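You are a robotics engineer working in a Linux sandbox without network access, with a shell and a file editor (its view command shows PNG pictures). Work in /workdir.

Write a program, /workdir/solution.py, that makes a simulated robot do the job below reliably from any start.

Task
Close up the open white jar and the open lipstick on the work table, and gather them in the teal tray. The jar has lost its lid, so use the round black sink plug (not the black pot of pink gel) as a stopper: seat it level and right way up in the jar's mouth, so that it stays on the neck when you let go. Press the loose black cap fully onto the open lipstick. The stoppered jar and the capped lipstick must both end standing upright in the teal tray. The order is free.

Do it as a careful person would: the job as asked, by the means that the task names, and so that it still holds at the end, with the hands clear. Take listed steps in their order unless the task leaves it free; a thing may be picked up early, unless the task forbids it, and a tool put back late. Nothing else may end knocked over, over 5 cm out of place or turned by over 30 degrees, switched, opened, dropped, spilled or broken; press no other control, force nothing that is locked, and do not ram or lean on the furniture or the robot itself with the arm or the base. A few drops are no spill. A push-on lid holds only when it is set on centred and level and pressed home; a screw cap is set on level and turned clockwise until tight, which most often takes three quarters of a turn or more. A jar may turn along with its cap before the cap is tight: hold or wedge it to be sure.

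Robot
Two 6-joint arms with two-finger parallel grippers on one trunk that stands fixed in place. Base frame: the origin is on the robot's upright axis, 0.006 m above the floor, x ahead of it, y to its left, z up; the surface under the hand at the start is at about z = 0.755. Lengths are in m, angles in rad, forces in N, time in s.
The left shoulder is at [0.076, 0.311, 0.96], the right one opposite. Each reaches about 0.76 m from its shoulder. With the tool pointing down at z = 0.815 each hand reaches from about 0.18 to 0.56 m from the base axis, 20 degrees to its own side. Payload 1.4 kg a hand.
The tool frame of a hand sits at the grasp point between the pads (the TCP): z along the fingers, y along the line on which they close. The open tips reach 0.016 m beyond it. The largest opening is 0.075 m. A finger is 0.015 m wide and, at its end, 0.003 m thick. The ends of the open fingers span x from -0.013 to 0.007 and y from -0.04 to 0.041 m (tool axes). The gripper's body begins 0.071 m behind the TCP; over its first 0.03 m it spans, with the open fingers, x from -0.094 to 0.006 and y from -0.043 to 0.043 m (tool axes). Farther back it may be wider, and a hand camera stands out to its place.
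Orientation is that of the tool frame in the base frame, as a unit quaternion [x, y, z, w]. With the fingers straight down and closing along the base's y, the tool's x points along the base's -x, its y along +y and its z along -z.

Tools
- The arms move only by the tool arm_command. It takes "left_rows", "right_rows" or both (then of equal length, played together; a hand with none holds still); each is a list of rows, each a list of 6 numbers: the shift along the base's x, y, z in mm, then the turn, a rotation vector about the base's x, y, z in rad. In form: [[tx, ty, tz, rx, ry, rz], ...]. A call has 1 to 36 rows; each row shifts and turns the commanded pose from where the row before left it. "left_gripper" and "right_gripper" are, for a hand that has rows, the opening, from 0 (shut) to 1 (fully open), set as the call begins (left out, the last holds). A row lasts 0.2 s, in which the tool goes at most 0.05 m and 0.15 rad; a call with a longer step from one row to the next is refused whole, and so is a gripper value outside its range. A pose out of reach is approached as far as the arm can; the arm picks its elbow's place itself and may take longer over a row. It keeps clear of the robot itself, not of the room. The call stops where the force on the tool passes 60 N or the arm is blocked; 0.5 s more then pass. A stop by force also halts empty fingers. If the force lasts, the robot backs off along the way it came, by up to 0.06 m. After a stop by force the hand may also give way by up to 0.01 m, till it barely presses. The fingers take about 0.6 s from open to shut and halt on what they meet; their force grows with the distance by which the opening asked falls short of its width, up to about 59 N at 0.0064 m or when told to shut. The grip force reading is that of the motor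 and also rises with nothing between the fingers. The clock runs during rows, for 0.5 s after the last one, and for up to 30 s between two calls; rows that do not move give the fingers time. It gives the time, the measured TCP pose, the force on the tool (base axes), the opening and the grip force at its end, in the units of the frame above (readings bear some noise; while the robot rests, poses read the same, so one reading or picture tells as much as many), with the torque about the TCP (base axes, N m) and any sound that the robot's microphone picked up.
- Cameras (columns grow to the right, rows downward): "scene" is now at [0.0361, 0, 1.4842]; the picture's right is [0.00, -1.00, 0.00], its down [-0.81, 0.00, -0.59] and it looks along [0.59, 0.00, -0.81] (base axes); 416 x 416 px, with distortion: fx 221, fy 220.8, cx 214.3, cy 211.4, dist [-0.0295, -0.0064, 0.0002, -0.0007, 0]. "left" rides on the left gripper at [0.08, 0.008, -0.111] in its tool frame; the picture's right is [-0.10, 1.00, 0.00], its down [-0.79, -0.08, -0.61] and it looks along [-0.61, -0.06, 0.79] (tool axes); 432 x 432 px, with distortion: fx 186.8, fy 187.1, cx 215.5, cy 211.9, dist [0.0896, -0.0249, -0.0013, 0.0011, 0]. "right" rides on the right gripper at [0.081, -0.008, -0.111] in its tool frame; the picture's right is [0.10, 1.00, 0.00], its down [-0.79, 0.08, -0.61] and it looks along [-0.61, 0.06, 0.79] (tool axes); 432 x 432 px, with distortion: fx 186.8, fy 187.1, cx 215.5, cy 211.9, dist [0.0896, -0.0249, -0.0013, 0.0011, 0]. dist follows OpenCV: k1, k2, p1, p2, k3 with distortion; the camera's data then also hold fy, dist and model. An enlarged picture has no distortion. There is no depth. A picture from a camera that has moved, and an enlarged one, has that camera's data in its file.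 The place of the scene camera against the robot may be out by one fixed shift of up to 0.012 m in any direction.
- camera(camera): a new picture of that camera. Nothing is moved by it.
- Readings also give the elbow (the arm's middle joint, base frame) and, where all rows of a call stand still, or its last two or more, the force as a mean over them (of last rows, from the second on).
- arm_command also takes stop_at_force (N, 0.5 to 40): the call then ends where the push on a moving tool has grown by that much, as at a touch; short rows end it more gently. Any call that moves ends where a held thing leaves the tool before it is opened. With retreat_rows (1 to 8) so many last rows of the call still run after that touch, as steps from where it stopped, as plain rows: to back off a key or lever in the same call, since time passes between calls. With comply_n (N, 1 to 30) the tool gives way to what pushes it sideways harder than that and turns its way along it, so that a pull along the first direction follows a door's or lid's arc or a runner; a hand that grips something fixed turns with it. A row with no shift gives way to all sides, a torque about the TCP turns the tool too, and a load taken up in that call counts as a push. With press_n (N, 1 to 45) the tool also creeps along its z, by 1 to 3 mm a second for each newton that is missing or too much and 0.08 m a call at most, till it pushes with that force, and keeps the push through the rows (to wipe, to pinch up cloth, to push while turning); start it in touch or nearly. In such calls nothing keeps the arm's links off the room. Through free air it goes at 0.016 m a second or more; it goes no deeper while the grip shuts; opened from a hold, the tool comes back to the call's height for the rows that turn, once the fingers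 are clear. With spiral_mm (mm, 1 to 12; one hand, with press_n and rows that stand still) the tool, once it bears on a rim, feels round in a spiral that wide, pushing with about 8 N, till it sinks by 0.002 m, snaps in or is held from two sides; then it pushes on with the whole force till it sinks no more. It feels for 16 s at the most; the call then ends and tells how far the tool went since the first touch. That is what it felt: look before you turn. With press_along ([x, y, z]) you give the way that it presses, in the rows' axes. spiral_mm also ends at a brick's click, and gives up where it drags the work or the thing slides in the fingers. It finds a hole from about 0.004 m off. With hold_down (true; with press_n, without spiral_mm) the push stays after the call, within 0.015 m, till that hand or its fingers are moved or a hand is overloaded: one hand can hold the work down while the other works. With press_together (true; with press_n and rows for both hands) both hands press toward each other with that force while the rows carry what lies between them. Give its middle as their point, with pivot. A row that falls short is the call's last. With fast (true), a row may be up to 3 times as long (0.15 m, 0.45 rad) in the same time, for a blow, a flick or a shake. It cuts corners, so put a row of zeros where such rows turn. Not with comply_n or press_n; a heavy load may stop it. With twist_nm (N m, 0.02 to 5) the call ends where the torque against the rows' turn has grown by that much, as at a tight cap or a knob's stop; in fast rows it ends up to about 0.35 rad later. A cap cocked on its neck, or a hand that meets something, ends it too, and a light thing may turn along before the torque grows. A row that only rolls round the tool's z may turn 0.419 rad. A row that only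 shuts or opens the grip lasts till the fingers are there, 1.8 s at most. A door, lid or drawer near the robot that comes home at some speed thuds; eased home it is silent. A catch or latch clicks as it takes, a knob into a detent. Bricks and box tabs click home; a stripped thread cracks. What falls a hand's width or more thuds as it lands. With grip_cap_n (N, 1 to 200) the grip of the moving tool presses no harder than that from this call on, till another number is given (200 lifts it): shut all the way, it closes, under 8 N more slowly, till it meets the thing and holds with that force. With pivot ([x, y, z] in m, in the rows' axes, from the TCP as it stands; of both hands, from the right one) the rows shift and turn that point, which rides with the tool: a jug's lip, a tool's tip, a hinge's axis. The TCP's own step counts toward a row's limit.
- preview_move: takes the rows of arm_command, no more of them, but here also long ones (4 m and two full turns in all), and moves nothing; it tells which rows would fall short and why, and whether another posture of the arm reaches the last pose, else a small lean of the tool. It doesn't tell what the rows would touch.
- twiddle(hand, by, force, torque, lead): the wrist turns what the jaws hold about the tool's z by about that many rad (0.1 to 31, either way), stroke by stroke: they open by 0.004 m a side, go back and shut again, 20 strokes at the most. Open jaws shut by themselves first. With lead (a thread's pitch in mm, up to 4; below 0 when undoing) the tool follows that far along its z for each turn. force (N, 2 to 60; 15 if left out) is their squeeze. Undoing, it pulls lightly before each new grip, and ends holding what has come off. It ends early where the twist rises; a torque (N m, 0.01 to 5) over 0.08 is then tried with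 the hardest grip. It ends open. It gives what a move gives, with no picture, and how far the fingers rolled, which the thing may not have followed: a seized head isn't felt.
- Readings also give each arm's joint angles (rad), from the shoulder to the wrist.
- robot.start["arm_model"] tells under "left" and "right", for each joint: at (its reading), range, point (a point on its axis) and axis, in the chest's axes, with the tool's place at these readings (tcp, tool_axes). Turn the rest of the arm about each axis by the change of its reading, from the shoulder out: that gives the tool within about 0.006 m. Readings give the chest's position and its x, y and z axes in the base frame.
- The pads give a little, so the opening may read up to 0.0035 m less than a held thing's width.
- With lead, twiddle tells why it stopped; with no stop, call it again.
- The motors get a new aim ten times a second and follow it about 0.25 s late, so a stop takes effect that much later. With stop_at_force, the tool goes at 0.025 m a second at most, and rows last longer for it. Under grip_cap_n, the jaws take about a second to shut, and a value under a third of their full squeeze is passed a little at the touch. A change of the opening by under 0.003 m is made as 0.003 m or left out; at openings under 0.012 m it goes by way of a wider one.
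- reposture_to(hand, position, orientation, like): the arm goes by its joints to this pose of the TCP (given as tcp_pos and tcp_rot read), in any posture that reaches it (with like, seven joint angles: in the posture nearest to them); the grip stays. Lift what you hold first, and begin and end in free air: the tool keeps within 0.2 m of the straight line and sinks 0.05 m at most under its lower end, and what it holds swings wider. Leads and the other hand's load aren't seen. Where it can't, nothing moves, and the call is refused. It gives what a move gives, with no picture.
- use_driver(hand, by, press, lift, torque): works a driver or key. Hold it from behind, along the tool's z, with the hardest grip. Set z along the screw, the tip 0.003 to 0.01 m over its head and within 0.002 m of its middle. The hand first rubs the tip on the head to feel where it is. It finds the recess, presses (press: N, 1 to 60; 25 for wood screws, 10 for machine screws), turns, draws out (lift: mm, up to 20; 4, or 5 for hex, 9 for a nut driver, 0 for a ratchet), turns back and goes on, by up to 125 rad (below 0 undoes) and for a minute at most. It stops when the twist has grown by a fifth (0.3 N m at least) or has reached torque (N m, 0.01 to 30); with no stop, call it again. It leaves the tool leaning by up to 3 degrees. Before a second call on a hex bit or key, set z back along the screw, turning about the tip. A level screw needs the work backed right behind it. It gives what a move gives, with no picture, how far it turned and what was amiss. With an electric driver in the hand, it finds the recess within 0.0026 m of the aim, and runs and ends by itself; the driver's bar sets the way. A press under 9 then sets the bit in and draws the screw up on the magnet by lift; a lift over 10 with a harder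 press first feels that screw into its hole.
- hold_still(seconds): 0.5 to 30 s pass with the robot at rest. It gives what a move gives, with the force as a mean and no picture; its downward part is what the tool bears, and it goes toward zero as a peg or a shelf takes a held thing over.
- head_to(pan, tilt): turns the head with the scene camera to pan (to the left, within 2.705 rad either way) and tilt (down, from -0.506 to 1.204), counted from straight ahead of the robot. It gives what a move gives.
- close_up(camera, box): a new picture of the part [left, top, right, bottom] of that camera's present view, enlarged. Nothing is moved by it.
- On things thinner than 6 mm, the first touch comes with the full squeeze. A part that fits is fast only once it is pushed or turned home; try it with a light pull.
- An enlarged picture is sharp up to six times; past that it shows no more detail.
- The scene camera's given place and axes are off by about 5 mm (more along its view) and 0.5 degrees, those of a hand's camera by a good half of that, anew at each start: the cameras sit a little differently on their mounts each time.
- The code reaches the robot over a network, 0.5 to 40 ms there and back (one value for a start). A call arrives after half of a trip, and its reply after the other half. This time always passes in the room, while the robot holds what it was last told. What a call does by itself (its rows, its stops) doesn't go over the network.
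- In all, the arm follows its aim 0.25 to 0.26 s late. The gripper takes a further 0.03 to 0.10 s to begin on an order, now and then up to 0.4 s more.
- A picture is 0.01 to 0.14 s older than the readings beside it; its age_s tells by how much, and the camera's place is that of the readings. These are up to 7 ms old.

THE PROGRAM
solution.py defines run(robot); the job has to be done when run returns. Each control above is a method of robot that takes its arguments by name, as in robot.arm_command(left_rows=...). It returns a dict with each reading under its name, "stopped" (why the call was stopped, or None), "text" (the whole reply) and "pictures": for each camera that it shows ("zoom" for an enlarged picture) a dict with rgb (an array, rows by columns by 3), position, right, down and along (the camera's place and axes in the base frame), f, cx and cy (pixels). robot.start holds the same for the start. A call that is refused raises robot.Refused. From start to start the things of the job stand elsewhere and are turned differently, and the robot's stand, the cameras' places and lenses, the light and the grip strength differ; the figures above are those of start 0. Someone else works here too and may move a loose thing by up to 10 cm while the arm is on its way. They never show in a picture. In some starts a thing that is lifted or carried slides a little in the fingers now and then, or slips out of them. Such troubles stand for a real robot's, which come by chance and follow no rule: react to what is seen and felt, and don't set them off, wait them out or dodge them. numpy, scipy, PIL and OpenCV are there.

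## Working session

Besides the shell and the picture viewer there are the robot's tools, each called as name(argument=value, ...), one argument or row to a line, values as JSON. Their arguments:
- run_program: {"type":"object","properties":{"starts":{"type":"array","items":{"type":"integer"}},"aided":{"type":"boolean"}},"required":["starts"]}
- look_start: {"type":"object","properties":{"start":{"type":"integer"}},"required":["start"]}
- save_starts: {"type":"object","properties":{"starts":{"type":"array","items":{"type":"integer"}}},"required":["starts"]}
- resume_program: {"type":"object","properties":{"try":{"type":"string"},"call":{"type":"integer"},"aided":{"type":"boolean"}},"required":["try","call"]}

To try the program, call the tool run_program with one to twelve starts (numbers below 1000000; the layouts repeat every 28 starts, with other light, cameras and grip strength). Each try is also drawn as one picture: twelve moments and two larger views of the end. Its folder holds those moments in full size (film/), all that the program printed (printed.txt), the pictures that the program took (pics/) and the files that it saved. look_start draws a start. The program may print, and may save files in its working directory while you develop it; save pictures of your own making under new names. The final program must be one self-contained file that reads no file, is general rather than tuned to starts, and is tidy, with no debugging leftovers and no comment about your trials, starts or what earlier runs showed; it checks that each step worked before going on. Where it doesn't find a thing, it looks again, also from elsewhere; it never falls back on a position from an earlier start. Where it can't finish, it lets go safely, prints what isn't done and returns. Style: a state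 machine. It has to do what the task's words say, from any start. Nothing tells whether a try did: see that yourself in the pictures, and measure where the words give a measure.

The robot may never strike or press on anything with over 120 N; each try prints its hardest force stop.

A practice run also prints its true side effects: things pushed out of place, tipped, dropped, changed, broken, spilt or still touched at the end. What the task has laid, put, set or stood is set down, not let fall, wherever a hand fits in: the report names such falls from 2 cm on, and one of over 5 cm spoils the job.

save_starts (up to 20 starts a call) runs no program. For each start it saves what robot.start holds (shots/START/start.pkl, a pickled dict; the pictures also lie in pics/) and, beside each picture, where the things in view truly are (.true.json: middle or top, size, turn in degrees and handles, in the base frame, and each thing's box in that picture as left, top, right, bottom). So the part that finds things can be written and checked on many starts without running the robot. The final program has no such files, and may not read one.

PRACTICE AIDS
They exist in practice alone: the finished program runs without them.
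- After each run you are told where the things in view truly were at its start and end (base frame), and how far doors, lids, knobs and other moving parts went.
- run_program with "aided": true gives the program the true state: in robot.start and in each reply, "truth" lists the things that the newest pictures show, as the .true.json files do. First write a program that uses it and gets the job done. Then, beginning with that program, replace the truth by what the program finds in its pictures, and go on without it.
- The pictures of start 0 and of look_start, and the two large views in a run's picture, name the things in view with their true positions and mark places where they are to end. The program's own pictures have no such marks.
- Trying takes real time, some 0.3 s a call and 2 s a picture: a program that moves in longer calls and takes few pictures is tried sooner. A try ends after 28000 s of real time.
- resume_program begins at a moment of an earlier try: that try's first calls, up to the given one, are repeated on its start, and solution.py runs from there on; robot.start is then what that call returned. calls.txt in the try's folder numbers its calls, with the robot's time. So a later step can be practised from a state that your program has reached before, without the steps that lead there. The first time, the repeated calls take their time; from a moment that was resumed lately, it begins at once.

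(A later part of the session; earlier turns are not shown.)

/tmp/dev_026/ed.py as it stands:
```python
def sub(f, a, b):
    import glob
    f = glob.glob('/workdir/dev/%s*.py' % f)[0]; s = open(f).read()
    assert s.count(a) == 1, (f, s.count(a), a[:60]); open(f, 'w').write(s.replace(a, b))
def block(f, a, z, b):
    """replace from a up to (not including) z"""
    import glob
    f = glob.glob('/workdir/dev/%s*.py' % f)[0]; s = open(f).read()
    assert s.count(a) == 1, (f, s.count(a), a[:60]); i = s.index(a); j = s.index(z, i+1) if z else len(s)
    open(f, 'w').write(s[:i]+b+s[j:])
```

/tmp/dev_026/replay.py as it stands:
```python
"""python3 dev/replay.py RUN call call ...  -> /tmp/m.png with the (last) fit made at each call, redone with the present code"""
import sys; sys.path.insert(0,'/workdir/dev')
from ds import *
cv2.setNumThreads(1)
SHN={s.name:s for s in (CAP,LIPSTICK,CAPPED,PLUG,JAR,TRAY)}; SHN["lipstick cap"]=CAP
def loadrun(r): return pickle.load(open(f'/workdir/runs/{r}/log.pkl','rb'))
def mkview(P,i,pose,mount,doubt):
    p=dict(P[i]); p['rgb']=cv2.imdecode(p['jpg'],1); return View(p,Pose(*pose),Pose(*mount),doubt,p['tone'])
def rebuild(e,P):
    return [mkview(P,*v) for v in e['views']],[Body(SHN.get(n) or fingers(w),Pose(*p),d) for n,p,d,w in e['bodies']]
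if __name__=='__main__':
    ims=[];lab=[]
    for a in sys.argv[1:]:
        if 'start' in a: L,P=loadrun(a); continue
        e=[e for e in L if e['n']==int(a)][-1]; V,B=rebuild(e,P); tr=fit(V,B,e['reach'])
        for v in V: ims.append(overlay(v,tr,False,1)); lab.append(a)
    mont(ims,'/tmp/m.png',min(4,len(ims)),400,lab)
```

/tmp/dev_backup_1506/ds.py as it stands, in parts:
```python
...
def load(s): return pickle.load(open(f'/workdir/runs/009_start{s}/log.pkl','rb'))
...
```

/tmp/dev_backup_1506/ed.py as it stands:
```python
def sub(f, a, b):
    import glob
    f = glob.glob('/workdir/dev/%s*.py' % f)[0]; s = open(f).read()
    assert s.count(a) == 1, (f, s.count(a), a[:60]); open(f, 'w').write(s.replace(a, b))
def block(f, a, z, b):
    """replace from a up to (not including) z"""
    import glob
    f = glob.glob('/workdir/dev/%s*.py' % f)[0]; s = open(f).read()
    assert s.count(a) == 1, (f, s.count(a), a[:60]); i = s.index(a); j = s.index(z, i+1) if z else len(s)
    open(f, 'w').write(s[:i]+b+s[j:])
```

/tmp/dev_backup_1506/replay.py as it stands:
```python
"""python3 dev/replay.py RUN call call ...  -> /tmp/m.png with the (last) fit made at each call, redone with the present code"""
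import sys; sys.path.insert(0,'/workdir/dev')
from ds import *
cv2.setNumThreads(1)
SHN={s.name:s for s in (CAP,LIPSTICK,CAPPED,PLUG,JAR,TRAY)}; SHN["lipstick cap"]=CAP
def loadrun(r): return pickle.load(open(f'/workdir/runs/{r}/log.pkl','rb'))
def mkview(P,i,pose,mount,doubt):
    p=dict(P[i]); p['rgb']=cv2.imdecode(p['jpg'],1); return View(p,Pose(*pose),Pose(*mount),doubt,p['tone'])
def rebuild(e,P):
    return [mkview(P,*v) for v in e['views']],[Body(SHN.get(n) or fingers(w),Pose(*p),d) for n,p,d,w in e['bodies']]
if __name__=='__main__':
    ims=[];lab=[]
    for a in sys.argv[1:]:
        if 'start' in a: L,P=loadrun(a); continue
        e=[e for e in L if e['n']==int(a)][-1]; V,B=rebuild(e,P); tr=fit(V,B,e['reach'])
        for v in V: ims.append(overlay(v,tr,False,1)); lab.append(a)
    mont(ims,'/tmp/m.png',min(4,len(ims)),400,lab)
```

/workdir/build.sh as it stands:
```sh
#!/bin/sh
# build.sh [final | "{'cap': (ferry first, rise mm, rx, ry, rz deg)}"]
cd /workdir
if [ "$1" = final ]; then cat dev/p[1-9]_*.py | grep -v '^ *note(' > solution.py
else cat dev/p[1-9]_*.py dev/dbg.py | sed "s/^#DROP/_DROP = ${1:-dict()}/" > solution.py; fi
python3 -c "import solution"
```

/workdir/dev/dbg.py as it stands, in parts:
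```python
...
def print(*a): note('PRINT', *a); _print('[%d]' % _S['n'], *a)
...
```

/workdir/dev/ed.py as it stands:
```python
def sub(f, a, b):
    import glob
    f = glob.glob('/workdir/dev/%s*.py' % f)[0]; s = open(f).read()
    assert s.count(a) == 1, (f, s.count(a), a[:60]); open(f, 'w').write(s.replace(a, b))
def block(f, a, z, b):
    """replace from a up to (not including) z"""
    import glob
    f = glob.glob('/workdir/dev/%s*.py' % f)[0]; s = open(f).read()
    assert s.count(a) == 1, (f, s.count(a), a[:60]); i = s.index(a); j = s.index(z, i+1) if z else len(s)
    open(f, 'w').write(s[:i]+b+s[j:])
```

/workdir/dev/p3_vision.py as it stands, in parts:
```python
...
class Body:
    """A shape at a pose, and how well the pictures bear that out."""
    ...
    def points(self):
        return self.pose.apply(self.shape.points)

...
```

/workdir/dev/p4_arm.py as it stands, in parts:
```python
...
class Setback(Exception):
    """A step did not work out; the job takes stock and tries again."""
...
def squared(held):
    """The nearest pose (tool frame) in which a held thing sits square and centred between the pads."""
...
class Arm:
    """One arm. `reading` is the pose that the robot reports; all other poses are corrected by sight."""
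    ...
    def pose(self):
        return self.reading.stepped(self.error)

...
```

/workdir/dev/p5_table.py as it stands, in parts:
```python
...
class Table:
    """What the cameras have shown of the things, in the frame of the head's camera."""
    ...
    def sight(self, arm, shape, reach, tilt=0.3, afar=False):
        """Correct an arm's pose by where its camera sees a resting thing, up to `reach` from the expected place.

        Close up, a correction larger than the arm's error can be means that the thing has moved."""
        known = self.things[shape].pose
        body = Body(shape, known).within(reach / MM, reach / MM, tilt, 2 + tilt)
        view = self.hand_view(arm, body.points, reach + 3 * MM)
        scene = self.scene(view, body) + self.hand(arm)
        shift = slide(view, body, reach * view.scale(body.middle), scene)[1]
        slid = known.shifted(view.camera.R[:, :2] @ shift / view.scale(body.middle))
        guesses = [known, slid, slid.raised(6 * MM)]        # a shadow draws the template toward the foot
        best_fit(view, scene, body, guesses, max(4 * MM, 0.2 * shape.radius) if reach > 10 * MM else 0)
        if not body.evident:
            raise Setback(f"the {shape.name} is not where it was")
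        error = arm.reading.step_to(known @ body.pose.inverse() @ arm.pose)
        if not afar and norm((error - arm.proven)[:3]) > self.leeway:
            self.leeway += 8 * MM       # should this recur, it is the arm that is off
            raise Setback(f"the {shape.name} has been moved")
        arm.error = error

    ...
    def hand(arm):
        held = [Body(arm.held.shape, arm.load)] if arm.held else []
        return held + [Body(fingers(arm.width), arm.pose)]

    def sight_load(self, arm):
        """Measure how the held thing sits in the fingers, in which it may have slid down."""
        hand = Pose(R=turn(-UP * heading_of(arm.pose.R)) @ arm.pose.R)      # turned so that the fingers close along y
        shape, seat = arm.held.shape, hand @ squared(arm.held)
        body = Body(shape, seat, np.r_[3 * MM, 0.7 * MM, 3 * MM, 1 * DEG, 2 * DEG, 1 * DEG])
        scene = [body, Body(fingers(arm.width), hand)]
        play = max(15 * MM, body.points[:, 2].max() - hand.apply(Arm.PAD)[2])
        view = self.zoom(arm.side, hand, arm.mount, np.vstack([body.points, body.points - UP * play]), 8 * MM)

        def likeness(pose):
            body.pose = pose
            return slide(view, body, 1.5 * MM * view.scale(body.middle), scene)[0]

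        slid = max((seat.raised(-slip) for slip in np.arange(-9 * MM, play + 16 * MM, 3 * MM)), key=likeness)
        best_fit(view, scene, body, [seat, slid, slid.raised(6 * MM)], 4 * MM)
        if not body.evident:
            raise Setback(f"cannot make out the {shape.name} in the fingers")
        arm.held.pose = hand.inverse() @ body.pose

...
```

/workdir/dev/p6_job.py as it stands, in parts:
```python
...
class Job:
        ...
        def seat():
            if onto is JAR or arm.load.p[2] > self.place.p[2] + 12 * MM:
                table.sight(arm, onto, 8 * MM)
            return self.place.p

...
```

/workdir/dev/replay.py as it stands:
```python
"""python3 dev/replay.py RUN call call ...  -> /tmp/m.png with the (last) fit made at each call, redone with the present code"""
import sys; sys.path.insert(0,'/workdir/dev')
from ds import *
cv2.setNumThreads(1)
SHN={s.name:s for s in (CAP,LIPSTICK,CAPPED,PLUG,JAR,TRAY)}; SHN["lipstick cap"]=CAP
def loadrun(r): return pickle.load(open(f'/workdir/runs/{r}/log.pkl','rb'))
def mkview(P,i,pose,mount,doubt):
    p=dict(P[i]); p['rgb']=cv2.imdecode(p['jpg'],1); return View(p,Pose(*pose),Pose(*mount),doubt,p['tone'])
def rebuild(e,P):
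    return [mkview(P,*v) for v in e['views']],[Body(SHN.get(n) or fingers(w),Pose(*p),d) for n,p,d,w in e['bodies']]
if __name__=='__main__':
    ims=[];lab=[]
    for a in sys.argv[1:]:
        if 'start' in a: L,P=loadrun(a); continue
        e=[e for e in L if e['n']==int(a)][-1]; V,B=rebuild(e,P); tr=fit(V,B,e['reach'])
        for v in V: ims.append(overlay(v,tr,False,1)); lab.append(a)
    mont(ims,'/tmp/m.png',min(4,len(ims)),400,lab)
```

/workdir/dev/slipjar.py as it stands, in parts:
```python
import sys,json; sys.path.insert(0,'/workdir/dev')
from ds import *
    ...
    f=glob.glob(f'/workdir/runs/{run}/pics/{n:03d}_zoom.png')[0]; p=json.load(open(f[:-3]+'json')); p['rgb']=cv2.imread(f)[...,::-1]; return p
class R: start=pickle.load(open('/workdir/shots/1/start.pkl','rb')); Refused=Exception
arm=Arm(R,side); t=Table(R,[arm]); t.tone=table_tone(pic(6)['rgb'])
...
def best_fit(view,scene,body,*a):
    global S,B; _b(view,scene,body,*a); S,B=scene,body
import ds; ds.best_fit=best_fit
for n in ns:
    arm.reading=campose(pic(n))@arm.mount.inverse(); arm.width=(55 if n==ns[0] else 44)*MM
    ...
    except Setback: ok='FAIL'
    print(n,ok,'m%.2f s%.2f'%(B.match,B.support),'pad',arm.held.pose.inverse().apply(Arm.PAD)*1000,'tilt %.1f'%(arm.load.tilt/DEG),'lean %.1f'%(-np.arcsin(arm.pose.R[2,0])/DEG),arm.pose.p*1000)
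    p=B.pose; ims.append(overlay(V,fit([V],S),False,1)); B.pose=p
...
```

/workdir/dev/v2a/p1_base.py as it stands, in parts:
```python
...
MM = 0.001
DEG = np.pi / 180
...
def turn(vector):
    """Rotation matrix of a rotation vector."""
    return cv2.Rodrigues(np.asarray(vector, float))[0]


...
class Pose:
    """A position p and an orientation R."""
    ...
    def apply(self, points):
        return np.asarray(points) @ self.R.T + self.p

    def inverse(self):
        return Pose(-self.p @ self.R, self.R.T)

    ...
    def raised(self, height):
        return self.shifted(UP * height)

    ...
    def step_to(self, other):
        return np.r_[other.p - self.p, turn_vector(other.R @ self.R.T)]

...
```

View /tmp/m.png

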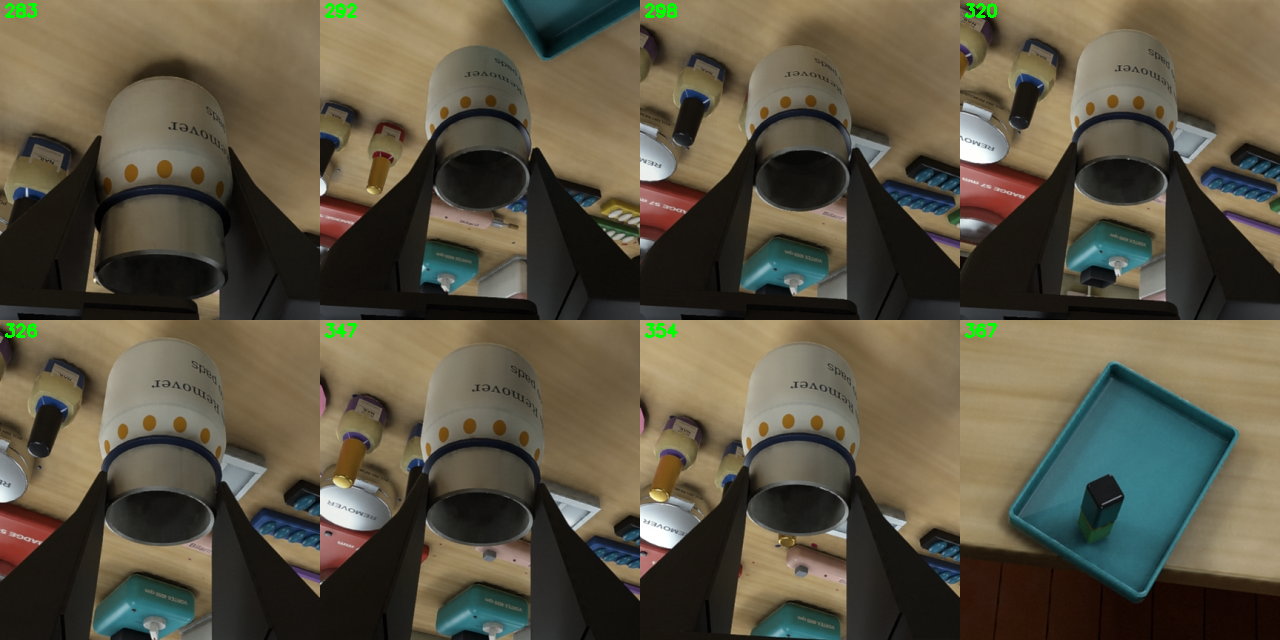

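```bash
cd /workdir && cmp solution.py dev/final_v3.txt; export OMP_NUM_THREADS=1; sed -i 's/^for n in ns:/import ds; ds.best_fit=best_fit\nfor n in ns:/' dev/slipjar.py && python3 dev/slipjar.py 053_start2005 right 283 292 298 320 326 347 354
```

```text
283 ok m0.87 s0.93 pad [ 1.97 -1.53 29.61] tilt 2.5 lean 16.6 [ 463.95 -197.2   822.08]
292 FAIL m0.38 s0.24 pad [ 1.97 -1.53 29.61] tilt 3.3 lean 17.8 [ 386.08 -147.29  918.81]
298 FAIL m0.53 s0.37 pad [ 1.97 -1.53 29.61] tilt 3.2 lean 17.2 [ 464.6  -194.09  903.52]
320 ok m0.57 s0.44 pad [-1.75 -1.42 45.51] tilt 6.2 lean 20.2 [ 466.02 -197.86  916.8 ]
326 FAIL m0.61 s0.38 pad [-1.75 -1.42 45.51] tilt 3.3 lean 17.1 [ 462.66 -195.46  923.16]
347 FAIL m0.60 s0.43 pad [-1.75 -1.42 45.51] tilt 5.6 lean 20.1 [ 423.47 -240.61  916.02]
354 ok m0.60 s0.43 pad [-2.43 -1.4  46.22] tilt 3.0 lean 13.7 [ 423.52 -239.45  912.56]
```

```bash
cd /workdir && export OMP_NUM_THREADS=1; cat > /tmp/e7.py <<'E'
import sys; sys.path.insert(0,'/workdir/dev')
from ed import *
block('p5', '''        slid = max((seat.raised(-slip) for slip''', '''        if not body.evident:
            raise Setback(f"cannot make out''', '''        slips = [seat.raised(-slip) for slip in np.arange(-9 * MM, play + 16 * MM, 3 * MM)]
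        slid = max(slips, key=likeness)
        best_fit(view, scene, body, [seat, slid, slid.raised(6 * MM)], 4 * MM)
        if body.support < 0.7:
            sways = [Pose(pad, turn([0, angle * DEG, 0])) @ Pose(-pad) for angle in (0, -12, 12)]
            best_fit(view, scene, body, [body.pose] + [sway @ pose for sway in sways for pose in slips[::3]], 6 * MM)
''')
sub('p5', '''        play = max(15 * MM, body.points[:, 2].max() - hand.apply(Arm.PAD)[2])
''', '''        play = max(15 * MM, body.points[:, 2].max() - pad[2])
''')
sub('p5', 'shape, seat = arm.held.shape, hand @ squared(arm.held)', 'shape, seat, pad = arm.held.shape, hand @ squared(arm.held), hand.apply(Arm.PAD)')
sub('p5', 'in which it may have slid down."""', 'in which it may have slid down or swung."""')
E
python3 /tmp/e7.py; time python3 dev/slipjar.py 053_start2005 right 283 292 298 320 326 347 354; cp /tmp/m.png /tmp/m2.png; python3 dev/slipjar.py 048_start1121 right 232 247 274 301; cat runs/04[2-9]_*/notes.txt runs/05[0-2]_*/notes.txt | awk '$2=="load" {s=substr($5,2)+0; n[$3]++; if (s<0.7) l[$3]++; if (!($3 in m) || s<m[$3]) m[$3]=s} END {for (k in n) print k, n[k], "below .7:", l[k]+0, "min", m[k]}'
```

```text
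283 ok m0.87 s0.93 pad [ 1.97 -1.53 29.61] tilt 2.5 lean 16.6 [ 463.95 -197.2   822.08]
292 ok m0.48 s0.96 pad [-6.69 -4.37 79.53] tilt 7.3 lean 17.8 [ 386.08 -147.29  918.81]
298 ok m0.61 s0.94 pad [-6.78 -4.35 79.62] tilt 6.5 lean 17.2 [ 464.6  -194.09  903.52]
320 ok m0.58 s0.93 pad [-8.03 -4.37 80.  ] tilt 2.5 lean 20.2 [ 466.02 -197.86  916.8 ]
326 ok m0.64 s0.91 pad [-7.93 -4.36 79.94] tilt 5.2 lean 17.1 [ 462.66 -195.46  923.16]
347 ok m0.57 s0.92 pad [-8.08 -4.49 80.02] tilt 2.0 lean 20.1 [ 423.47 -240.61  916.02]
354 ok m0.64 s0.93 pad [-7.93 -4.4  79.92] tilt 8.6 lean 13.7 [ 423.52 -239.45  912.56]
232 ok m0.87 s0.98 pad [-0.9  -0.93 29.75] tilt 3.2 lean 18.0 [484.38 -70.44 807.37]
247 ok m0.74 s0.94 pad [-6.01 -2.52 79.8 ] tilt 4.8 lean 20.3 [483.14 -65.11 895.91]
274 ok m0.71 s0.94 pad [-6.14 -2.6  79.39] tilt 2.5 lean 20.9 [473.66 -66.31 898.29]
301 ok m0.65 s0.93 pad [-6.15 -2.64 79.08] tilt 0.8 lean 20.3 [ 427.53 -115.08  891.28]
jar 158 below .7: 8 min 0.57
cap 155 below .7: 4 min 0.56
plug 164 below .7: 0 min 0.82
capped 170 below .7: 4 min 0.53
real	0m4.591s
user	0m4.022s
sys	0m0.172s
```

View /tmp/m2.png

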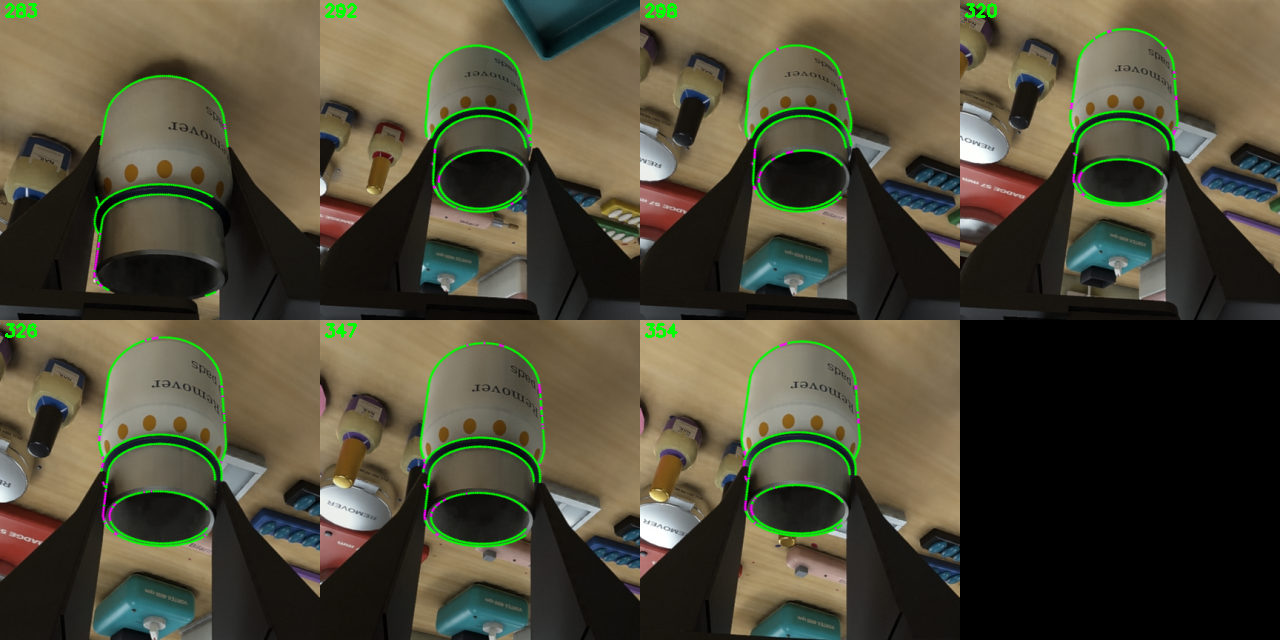

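```bash
cd /workdir && export OMP_NUM_THREADS=1; cat > dev/loadcmp.py <<'E'
import sys,os; sys.path.insert(0,'/workdir/dev')
from replay import *
import ds
class R: start=pickle.load(open('/workdir/shots/1/start.pkl','rb')); Refused=Exception
_b=best_fit; OUT=[]
def bf(view,scene,body,*a): _b(view,scene,body,*a); OUT.append((body.pose,body.match,body.support))
ds.best_fit=bf
for f in sorted(glob.glob('/workdir/runs/04[2-9]_*/notes.txt')+glob.glob('/workdir/runs/05[0-2]_*/notes.txt')):
    ns=[int(w[0]) for w in map(str.split,open(f)) if len(w)>4 and w[1]=='load' and float(w[4][1:])<0.75]
    if not ns: continue
    run=f.split('/')[-2]; L,P=loadrun(run)
    for n in ns:
        e=[e for e in L if e['n']==n][0]; V,B=rebuild(e,P)
        arm=Arm(R,'left'); t=Table(R,[arm]); t.zoom=lambda *a: V[0]
        arm.reading=V[0].pose; arm.width=e['bodies'][1][3]; arm.held=Body(B[0].shape,arm.pose.inverse()@B[0].pose); OUT.clear()
        try: t.sight_load(arm)
        except Setback: print('FAIL')
        if len(OUT)>1: print(run,n,B[0].shape.name[:6],['m%.2f s%.2f'%o[1:] for o in OUT],OUT[0][0].step_to(OUT[-1][0])*np.repeat([1000,1/DEG],3))
E
timeout 550 python3 dev/loadcmp.py
```

```text
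042_start1015 44 cap ['m0.86 s0.70', 'm0.86 s0.70'] [ 0.   -0.   -0.01  0.    0.06 -0.05]
042_start1020 55 cap ['m0.77 s0.64', 'm0.77 s0.64'] [-0.02  0.    0.    0.04  0.03 -0.06]
042_start1020 407 capped ['m0.84 s0.54', 'm0.84 s0.58'] [-0.74 -0.6  -0.01 -0.83  1.   -0.19]
042_start1020 410 capped ['m0.78 s0.65', 'm0.78 s0.61'] [-0.18 -0.51  0.02 -0.72  0.28 -0.18]
042_start1020 429 capped ['m0.83 s0.53', 'm0.83 s0.52'] [ 1.05 -0.37 -0.22 -0.49 -0.9  -0.09]
045_start1104 44 cap ['m0.68 s0.56', 'm0.68 s0.56'] [-0.01 -0.01 -0.   -0.02  0.08 -0.01]
050_start1127 40 cap ['m0.81 s0.69', 'm0.81 s0.69'] [-0.01 -0.01  0.02 -0.01 -0.07 -0.06]
052_start1127 43 cap ['m0.82 s0.67', 'm0.82 s0.67'] [ 0.01 -0.02 -0.   -0.08 -0.04 -0.01]
052_start1127 186 capped ['m0.62 s0.57', 'm0.61 s0.63'] [ 0.02  0.41  0.17 -1.49 -0.34  0.18]
```

```bash
cd /workdir && ./build.sh final; awk 'length>120' solution.py; grep -n "note\|SABOT\|truth\|open(\|pickle" solution.py; wc -l solution.py; cp solution.py dev/final_v4.txt
```

```text
1546 solution.py
```

run_program(
  starts=[3000,3001,3002,3003,3004,3005,3006,3007,3008,3009],
)

```text
start 3000: the program ran to its end; ended at 257 s after 389 calls; force stops 0; side effects: none; picture: runs/054_start3000/film.png
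truly, at the start (base frame, m): lipstick middle [0.511, 0.036, 0.789], turned -112.0 degrees; nail remover jar middle [0.467, -0.081, 0.796], turned -160.0 degrees; teal sorting tray top [0.31, -0.053, 0.76], turned -80.0 degrees; plug middle [0.434, -0.185, 0.77], turned -45.0 degrees; sorting tray middle [0.31, -0.053, 0.766], turned -80.0 degrees; settled polish bottle middle [0.547, -0.174, 0.793], turned -95.0 degrees; settled polish bottle middle [0.542, -0.224, 0.793], turned -95.0 degrees; settled polish bottle middle [0.551, -0.124, 0.793], turned -95.0 degrees; badge blank middle [0.546, -0.284, 0.76], turned -95.0 degrees; filled resin mould middle [0.57, -0.036, 0.763], turned 93.0 degrees; lipstick cap middle [0.426, 0.149, 0.778], turned 85.0 degrees; badge blank middle [0.539, -0.359, 0.76], turned -95.0 degrees; painted tip bar middle [0.582, 0.315, 0.765], turned 79.0 degrees; remover tin lid middle [0.642, -0.213, 0.781], turned to -0.0 degrees (shut 0.0, open 105.0); polish remover tin middle [0.643, -0.213, 0.766], turned -95.0 degrees; electric nail file switch middle [0.654, -0.063, 0.785], slid to 0.0 (shut 0.0, open 0.012)
truly, at the end (base frame, m): lipstick middle [0.301, -0.011, 0.793], turned -140.0 degrees; nail remover jar middle [0.315, -0.077, 0.8], turned -166.0 degrees; teal sorting tray top [0.31, -0.053, 0.76], turned -80.0 degrees; plug middle [0.317, -0.077, 0.854], turned 11.0 degrees; silver ring middle [0.523, -0.533, 0.76], turned 85.0 degrees; badge blank middle [0.532, -0.434, 0.76], turned -95.0 degrees; silver bangle middle [0.516, -0.608, 0.762], turned 85.0 degrees; badge blank middle [0.539, -0.359, 0.76], turned -95.0 degrees; steel cuff middle [0.509, -0.683, 0.766], turned 85.0 degrees; badge blank middle [0.546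, -0.284, 0.76], turned -95.0 degrees; painted tip bar middle [0.582, 0.315, 0.765], turned 79.0 degrees
truly, parts that move: remover tin lid turns from 0 (shut) to 105 (open) degrees: -0 at the start, -0 to -0 on the way, -0 at the end; electric nail file switch slides from 0 (shut) to 12 (open) mm: 0 at the start, 0 to 0 on the way, 0 at the end
approach: the jar is not where it was
done

start 3001: the program ran to its end; ended at 222 s after 296 calls; force stops 0; side effects: none; picture: runs/054_start3001/film.png
truly, at the start (base frame, m): lipstick middle [0.486, 0.23, 0.8], turned -11.0 degrees; nail remover jar middle [0.459, -0.088, 0.807], turned -173.0 degrees; teal sorting tray top [0.337, -0.005, 0.771], turned 62.0 degrees; plug middle [0.379, -0.26, 0.781], turned -22.0 degrees; sorting tray middle [0.337, -0.005, 0.777], turned 62.0 degrees; settled polish bottle middle [0.563, -0.161, 0.804], turned -95.0 degrees; settled polish bottle middle [0.559, -0.21, 0.804], turned -95.0 degrees; settled polish bottle middle [0.568, -0.111, 0.804], turned -95.0 degrees; filled resin mould middle [0.586, -0.022, 0.774], turned 93.0 degrees; lipstick cap middle [0.442, 0.162, 0.789], turned 85.0 degrees; badge blank middle [0.556, -0.346, 0.771], turned -95.0 degrees; remover tin lid middle [0.659, -0.2, 0.792], turned to -0.0 degrees (shut 0.0, open 105.0); polish remover tin middle [0.66, -0.2, 0.777], turned -95.0 degrees; used tip bar middle [0.577, 0.099, 0.776], turned 91.0 degrees; electric nail file switch middle [0.67, -0.05, 0.796], slid to 0.0 (shut 0.0, open 0.012); badge blank middle [0.549, -0.42, 0.771], turned -95.0 degrees
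truly, at the end (base frame, m): lipstick middle [0.355, 0.031, 0.804], turned -44.0 degrees; nail remover jar middle [0.325, -0.027, 0.811], turned -151.0 degrees; teal sorting tray top [0.337, -0.005, 0.771], turned 62.0 degrees; plug middle [0.324, -0.028, 0.865], turned 25.0 degrees; silver ring middle [0.54, -0.52, 0.771], turned 85.0 degrees; badge blank middle [0.549, -0.42, 0.771], turned -95.0 degrees; silver bangle middle [0.533, -0.595, 0.773], turned 85.0 degrees; badge blank middle [0.556, -0.346, 0.771], turned -95.0 degrees
truly, parts that move: remover tin lid turns from 0 (shut) to 105 (open) degrees: -0 at the start, -0 to -0 on the way, -0 at the end; electric nail file switch slides from 0 (shut) to 12 (open) mm: 0 at the start, 0 to 0 on the way, 0 at the end
done

start 3002: the program ran to its end; ended at 250 s after 405 calls; force stops 0; side effects: none; picture: runs/054_start3002/film.png
truly, at the start (base frame, m): lipstick middle [0.384, 0.107, 0.801], turned 134.0 degrees; nail remover jar middle [0.478, -0.063, 0.808], turned -66.0 degrees; teal sorting tray top [0.336, -0.026, 0.771], turned -95.0 degrees; plug middle [0.406, -0.201, 0.782], turned 78.0 degrees; lipstick cap middle [0.454, 0.159, 0.79], turned 83.0 degrees; sorting tray middle [0.336, -0.026, 0.778], turned -95.0 degrees; settled polish bottle middle [0.566, -0.167, 0.805], turned -97.0 degrees; settled polish bottle middle [0.56, -0.217, 0.805], turned -97.0 degrees; settled polish bottle middle [0.572, -0.117, 0.805], turned -97.0 degrees; used tip bar middle [0.588, 0.092, 0.777], turned 89.0 degrees; bare tip bar middle [0.601, 0.207, 0.777], turned 83.0 degrees; badge blank middle [0.563, -0.277, 0.772], turned -97.0 degrees; filled resin mould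 middle [0.593, -0.029, 0.775], turned 91.0 degrees; used tip bar middle [0.632, 0.087, 0.777], turned 92.0 degrees; bare tip bar middle [0.646, 0.201, 0.777], turned 86.0 degrees; badge blank middle [0.554, -0.352, 0.772], turned -97.0 degrees
truly, at the end (base frame, m): lipstick middle [0.341, 0.016, 0.805], turned 130.0 degrees; nail remover jar middle [0.335, -0.049, 0.812], turned -54.0 degrees; teal sorting tray top [0.337, -0.026, 0.771], turned -95.0 degrees; plug middle [0.334, -0.049, 0.866], turned 103.0 degrees; silver ring middle [0.533, -0.526, 0.772], turned 83.0 degrees; badge blank middle [0.545, -0.426, 0.772], turned -97.0 degrees; silver bangle middle [0.524, -0.6, 0.774], turned 83.0 degrees; badge blank middle [0.554, -0.352, 0.772], turned -97.0 degrees; steel cuff middle [0.516, -0.674, 0.778], turned 83.0 degrees
truly, parts that move: remover tin lid turns from 0 (shut) to 105 (open) degrees: -0 at the start, -0 to -0 on the way, -0 at the end; electric nail file switch slides from 0 (shut) to 12 (open) mm: 0 at the start, 0 to 0 on the way, 0 at the end
done

start 3003: the program ran to its end; ended at 234 s after 337 calls; force stops 0; side effects: none; picture: runs/054_start3003/film.png
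truly, at the start (base frame, m): lipstick middle [0.39, 0.167, 0.79], turned 145.0 degrees; nail remover jar middle [0.526, -0.107, 0.797], turned -90.0 degrees; teal sorting tray top [0.39, 0.007, 0.76], turned 96.0 degrees; plug middle [0.411, -0.204, 0.77], turned 16.0 degrees; lipstick cap middle [0.43, 0.175, 0.779], turned 94.0 degrees; sorting tray middle [0.39, 0.007, 0.767], turned 96.0 degrees; used tip bar middle [0.573, 0.136, 0.766], turned 100.0 degrees; bare tip bar middle [0.564, 0.25, 0.766], turned 94.0 degrees; settled polish bottle middle [0.598, -0.073, 0.794], turned -86.0 degrees; settled polish bottle middle [0.602, -0.123, 0.794], turned -86.0 degrees; used tip bar middle [0.618, 0.139, 0.766], turned 103.0 degrees; bare tip bar middle [0.609, 0.253, 0.766], turned 97.0 degrees; settled polish bottle middle [0.606, -0.173, 0.794], turned -86.0 degrees; painted tip bar middle [0.556, 0.365, 0.766], turned 88.0 degrees; filled resin mould middle [0.602, 0.017, 0.764], turned 102.0 degrees
truly, at the end (base frame, m): lipstick middle [0.389, 0.046, 0.794], turned 141.0 degrees; nail remover jar middle [0.394, -0.017, 0.801], turned -67.0 degrees; teal sorting tray top [0.39, 0.007, 0.76], turned 96.0 degrees; plug middle [0.394, -0.017, 0.854], turned 38.0 degrees; painted tip bar middle [0.556, 0.365, 0.766], turned 88.0 degrees; painted tip bar middle [0.601, 0.368, 0.766], turned 91.0 degrees
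truly, parts that move: electric nail file switch slides from 0 (shut) to 12 (open) mm: 0 at the start, 0 to 0 on the way, 0 at the end; remover tin lid turns from 0 (shut) to 105 (open) degrees: -0 at the start, -0 to -0 on the way, -0 at the end
done

start 3004: the program ran to its end; ended at 217 s after 320 calls; force stops 0; side effects: none; picture: runs/054_start3004/film.png
truly, at the start (base frame, m): lipstick middle [0.506, 0.049, 0.793], turned -146.0 degrees; nail remover jar middle [0.442, -0.135, 0.8], turned -35.0 degrees; teal sorting tray top [0.365, 0.027, 0.764], turned -72.0 degrees; plug middle [0.34, -0.158, 0.774], turned 179.0 degrees; sorting tray middle [0.365, 0.027, 0.77], turned -72.0 degrees; settled polish bottle middle [0.583, -0.149, 0.797], turned -95.0 degrees; settled polish bottle middle [0.578, -0.199, 0.797], turned -95.0 degrees; settled polish bottle middle [0.587, -0.1, 0.797], turned -95.0 degrees; badge blank middle [0.583, -0.26, 0.764], turned -95.0 degrees; filled resin mould middle [0.605, -0.011, 0.767], turned 93.0 degrees; badge blank middle [0.576, -0.335, 0.764], turned -95.0 degrees; lipstick cap middle [0.461, 0.173, 0.782], turned 85.0 degrees; remover tin lid middle [0.679, -0.188, 0.784], turned to -0.0 degrees (shut 0.0, open 105.0); painted tip bar middle [0.617, 0.34, 0.769], turned 79.0 degrees; polish remover tin middle [0.68, -0.188, 0.77], turned -95.0 degrees; badge blank middle [0.569, -0.409, 0.764], turned -95.0 degrees
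truly, at the end (base frame, m): lipstick middle [0.353, 0.066, 0.797], turned -132.0 degrees; nail remover jar middle [0.373, 0.003, 0.804], turned -4.0 degrees; teal sorting tray top [0.365, 0.027, 0.764], turned -72.0 degrees; plug middle [0.372, 0.003, 0.858], turned -163.0 degrees; silver ring middle [0.56, -0.509, 0.764], turned 85.0 degrees; badge blank middle [0.569, -0.409, 0.764], turned -95.0 degrees; silver bangle middle [0.554, -0.584, 0.766], turned 85.0 degrees; badge blank middle [0.576, -0.335, 0.764], turned -95.0 degrees
truly, parts that move: remover tin lid turns from 0 (shut) to 105 (open) degrees: -0 at the start, -0 to -0 on the way, -0 at the end; electric nail file switch slides from 0 (shut) to 12 (open) mm: 0 at the start, 0 to 0 on the way, 0 at the end
done

start 3005: the program ran to its end; ended at 199 s after 274 calls; force stops 0; side effects: none; picture: runs/054_start3005/film.png
truly, at the start (base frame, m): lipstick middle [0.515, 0.175, 0.797], turned -178.0 degrees; nail remover jar middle [0.528, 0.018, 0.804], turned -158.0 degrees; teal sorting tray top [0.411, 0.026, 0.767], turned 89.0 degrees; plug middle [0.487, -0.151, 0.777], turned 147.0 degrees; sorting tray middle [0.411, 0.026, 0.774], turned 89.0 degrees; lipstick cap middle [0.455, 0.184, 0.786], turned 93.0 degrees; painted tip bar middle [0.585, 0.372, 0.773], turned 87.0 degrees; settled polish bottle middle [0.619, -0.067, 0.801], turned -87.0 degrees; settled polish bottle middle [0.622, -0.117, 0.801], turned -87.0 degrees; settled polish bottle middle [0.625, -0.167, 0.801], turned -87.0 degrees
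truly, at the end (base frame, m): lipstick middle [0.41, 0.069, 0.801], turned 149.0 degrees; nail remover jar middle [0.414, 0.004, 0.808], turned -146.0 degrees; teal sorting tray top [0.411, 0.026, 0.767], turned 89.0 degrees; plug middle [0.413, 0.004, 0.861], turned 178.0 degrees; painted tip bar middle [0.585, 0.372, 0.773], turned 87.0 degrees
truly, parts that move: electric nail file switch slides from 0 (shut) to 12 (open) mm: 0 at the start, 0 to 0 on the way, 0 at the end; remover tin lid turns from 0 (shut) to 105 (open) degrees: -0 at the start, -0 to -0 on the way, -0 at the end
done

start 3006: the program ran to its end; ended at 240 s after 341 calls; force stops 0; side effects: none; picture: runs/054_start3006/film.png
truly, at the start (base frame, m): lipstick middle [0.498, 0.168, 0.796], turned -41.0 degrees; nail remover jar middle [0.508, -0.102, 0.803], turned -97.0 degrees; teal sorting tray top [0.374, -0.019, 0.767], turned 124.0 degrees; plug middle [0.34, -0.168, 0.777], turned -127.0 degrees; sorting tray middle [0.374, -0.019, 0.773], turned 124.0 degrees; settled polish bottle middle [0.605, -0.136, 0.8], turned -91.0 degrees; settled polish bottle middle [0.604, -0.186, 0.8], turned -91.0 degrees; lipstick cap middle [0.458, 0.126, 0.785], turned 89.0 degrees; settled polish bottle middle [0.604, -0.236, 0.8], turned -91.0 degrees; filled resin mould middle [0.616, -0.046, 0.77], turned 97.0 degrees; painted tip bar middle [0.599, 0.304, 0.772], turned 83.0 degrees; used tip bar middle [0.597, 0.074, 0.772], turned 95.0 degrees
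truly, at the end (base frame, m): lipstick middle [0.349, 0.016, 0.8], turned -40.0 degrees; nail remover jar middle [0.388, -0.041, 0.807], turned -62.0 degrees; teal sorting tray top [0.374, -0.019, 0.767], turned 124.0 degrees; plug middle [0.387, -0.041, 0.861], turned -121.0 degrees
truly, parts that move: electric nail file switch slides from 0 (shut) to 12 (open) mm: 0 at the start, 0 to 0 on the way, 0 at the end; remover tin lid turns from 0 (shut) to 105 (open) degrees: -0 at the start, -0 to -0 on the way, -0 at the end
done

start 3007: the program ran to its end; ended at 206 s after 278 calls; force stops 0; side effects: none; picture: runs/054_start3007/film.png
truly, at the start (base frame, m): lipstick middle [0.525, 0.25, 0.799], turned -62.0 degrees; nail remover jar middle [0.543, -0.112, 0.806], turned 59.0 degrees; teal sorting tray top [0.415, -0.061, 0.769], turned 76.0 degrees; plug middle [0.439, -0.195, 0.779], turned -138.0 degrees; sorting tray middle [0.415, -0.061, 0.776], turned 76.0 degrees; settled polish bottle middle [0.633, -0.121, 0.803], turned -90.0 degrees; settled polish bottle middle [0.632, -0.171, 0.803], turned -90.0 degrees; settled polish bottle middle [0.633, -0.071, 0.803], turned -90.0 degrees; badge blank middle [0.642, -0.231, 0.77], turned -90.0 degrees; lipstick cap middle [0.485, 0.19, 0.788], turned 90.0 degrees; filled resin mould middle [0.644, 0.019, 0.773], turned 98.0 degrees; badge blank middle [0.641, -0.306, 0.77], turned -90.0 degrees
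truly, at the end (base frame, m): lipstick middle [0.425, -0.019, 0.803], turned -135.0 degrees; nail remover jar middle [0.41, -0.086, 0.81], turned 78.0 degrees; teal sorting tray top [0.415, -0.06, 0.769], turned 76.0 degrees; plug middle [0.41, -0.086, 0.863], turned -119.0 degrees
truly, parts that move: electric nail file switch slides from 0 (shut) to 12 (open) mm: 0 at the start, 0 to 0 on the way, 0 at the end; remover tin lid turns from 0 (shut) to 105 (open) degrees: -0 at the start, -0 to -0 on the way, -0 at the end
done

start 3008: the program ran to its end; ended at 222 s after 291 calls; force stops 0; side effects: none; picture: runs/054_start3008/film.png
truly, at the start (base frame, m): lipstick middle [0.537, 0.161, 0.792], turned -21.0 degrees; nail remover jar middle [0.498, -0.077, 0.799], turned 65.0 degrees; teal sorting tray top [0.321, -0.028, 0.762], turned -126.0 degrees; plug middle [0.419, -0.144, 0.772], turned 103.0 degrees; sorting tray middle [0.321, -0.028, 0.769], turned -126.0 degrees; settled polish bottle middle [0.469, -0.25, 0.796], turned -130.0 degrees; settled polish bottle middle [0.501, -0.212, 0.796], turned -130.0 degrees; badge blank middle [0.437, -0.302, 0.763], turned -130.0 degrees; badge blank middle [0.389, -0.36, 0.763], turned -130.0 degrees; settled polish bottle middle [0.533, -0.174, 0.796], turned -130.0 degrees; badge blank middle [0.34, -0.417, 0.763], turned -130.0 degrees; remover tin lid middle [0.557, -0.299, 0.783], turned to -0.0 degrees (shut 0.0, open 105.0); polish remover tin middle [0.558, -0.3, 0.769], turned -130.0 degrees; filled resin mould middle [0.599, -0.112, 0.766], turned 58.0 degrees; silver ring middle [0.276, -0.493, 0.763], turned 50.0 degrees; electric nail file switch middle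 [0.652, -0.183, 0.787], slid to 0.0 (shut 0.0, open 0.012)
truly, at the end (base frame, m): lipstick middle [0.3, -0.067, 0.796], turned -49.0 degrees; nail remover jar middle [0.339, -0.009, 0.803], turned 44.0 degrees; teal sorting tray top [0.321, -0.028, 0.762], turned -126.0 degrees; plug middle [0.339, -0.008, 0.856], turned 128.0 degrees; silver ring middle [0.276, -0.493, 0.763], turned 50.0 degrees; silver bangle middle [0.227, -0.55, 0.765], turned 50.0 degrees; badge blank middle [0.34, -0.417, 0.763], turned -130.0 degrees; steel cuff middle [0.179, -0.607, 0.769], turned 50.0 degrees; badge blank middle [0.389, -0.36, 0.763], turned -130.0 degrees; cleaning sponge middle [0.297, -0.63, 0.773]; water beaker middle [0.417, -0.574, 0.809], turned -130.0 degrees; badge blank middle [0.437, -0.302, 0.763], turned -130.0 degrees; mobile phone middle [0.144, -0.71, 0.763], turned -130.0 degrees; settled polish bottle middle [0.469, -0.25, 0.796], turned -130.0 degrees; ultrasonic cleaner lid middle [0.582, -0.531, 0.849], turned to -0.0 degrees (shut 0.0, open 100.0); charging pad middle [0.38, -0.726, 0.764], turned -130.0 degrees
truly, parts that move: remover tin lid turns from 0 (shut) to 105 (open) degrees: -0 at the start, -0 to -0 on the way, -0 at the end; electric nail file switch slides from 0 (shut) to 12 (open) mm: 0 at the start, 0 to 0 on the way, 0 at the end; ultrasonic cleaner start button slides from 0 (shut) to 2 (open) mm: -0 at the start, -0 to -0 on the way, -0 at the end; ultrasonic cleaner lid turns from 0 (shut) to 100 (open) degrees: -0 at the start, -0 to -0 on the way, -0 at the end
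done

start 3009: the program ran to its end; ended at 242 s after 375 calls; force stops 0; side effects: none; picture: runs/054_start3009/film.png
truly, at the start (base frame, m): lipstick middle [0.54, 0.179, 0.794], turned 26.0 degrees; nail remover jar middle [0.518, 0.03, 0.801], turned -68.0 degrees; teal sorting tray top [0.396, 0.003, 0.765], turned 82.0 degrees; plug middle [0.47, -0.135, 0.775], turned 2.0 degrees; sorting tray middle [0.396, 0.003, 0.771], turned 82.0 degrees; lipstick cap middle [0.452, 0.201, 0.783], turned 95.0 degrees; painted tip bar middle [0.574, 0.394, 0.77], turned 89.0 degrees; settled polish bottle middle [0.626, -0.043, 0.798], turned -85.0 degrees; settled polish bottle middle [0.631, -0.093, 0.798], turned -85.0 degrees; settled polish bottle middle [0.636, -0.143, 0.798], turned -85.0 degrees; filled resin mould middle [0.628, 0.047, 0.768], turned 103.0 degrees; painted tip bar middle [0.619, 0.398, 0.77], turned 92.0 degrees
truly, at the end (base frame, m): lipstick middle [0.387, -0.038, 0.798], turned 54.0 degrees; nail remover jar middle [0.404, 0.025, 0.805], turned -91.0 degrees; teal sorting tray top [0.396, 0.003, 0.765], turned 82.0 degrees; plug middle [0.404, 0.025, 0.859], turned 9.0 degrees; painted tip bar middle [0.574, 0.394, 0.77], turned 89.0 degrees
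truly, parts that move: electric nail file switch slides from 0 (shut) to 12 (open) mm: 0 at the start, 0 to 0 on the way, 0 at the end; remover tin lid turns from 0 (shut) to 105 (open) degrees: -0 at the start, -0 to -0 on the way, -0 at the end
done
```

```bash
cd /workdir && cmp solution.py dev/final_v4.txt && echo same && python3 dev/ends.py 054 && ls -la /tmp/ends_054.png && cat dev/ends.py
```

```text
same
-rw-r--r-- 1 agent agent 1932805 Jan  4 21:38 /tmp/ends_054.png
import sys,glob,cv2,numpy as np
tiles=[]
for d in sorted(glob.glob('runs/%s_start*'%sys.argv[1])):
    fs=sorted(glob.glob(d+'/pics/*_zoom.png'),key=lambda f:int(f.split('/')[-1].split('_')[0]))
    a=cv2.resize(cv2.imread(fs[-4]),(260,260)); b=cv2.resize(cv2.imread(fs[-1]),(260,260))
    t=np.hstack([a,b]); t=np.uint8(255*(t/255.)**0.75)
    cv2.putText(t,d.split('start')[1],(4,18),0,0.6,(0,255,255),2); tiles.append(t)
while len(tiles)%3: tiles.append(tiles[0]*0)
cv2.imwrite('/tmp/ends_%s.png'%sys.argv[1],np.vstack([np.hstack(tiles[i:i+3]) for i in range(0,len(tiles),3)]))
```

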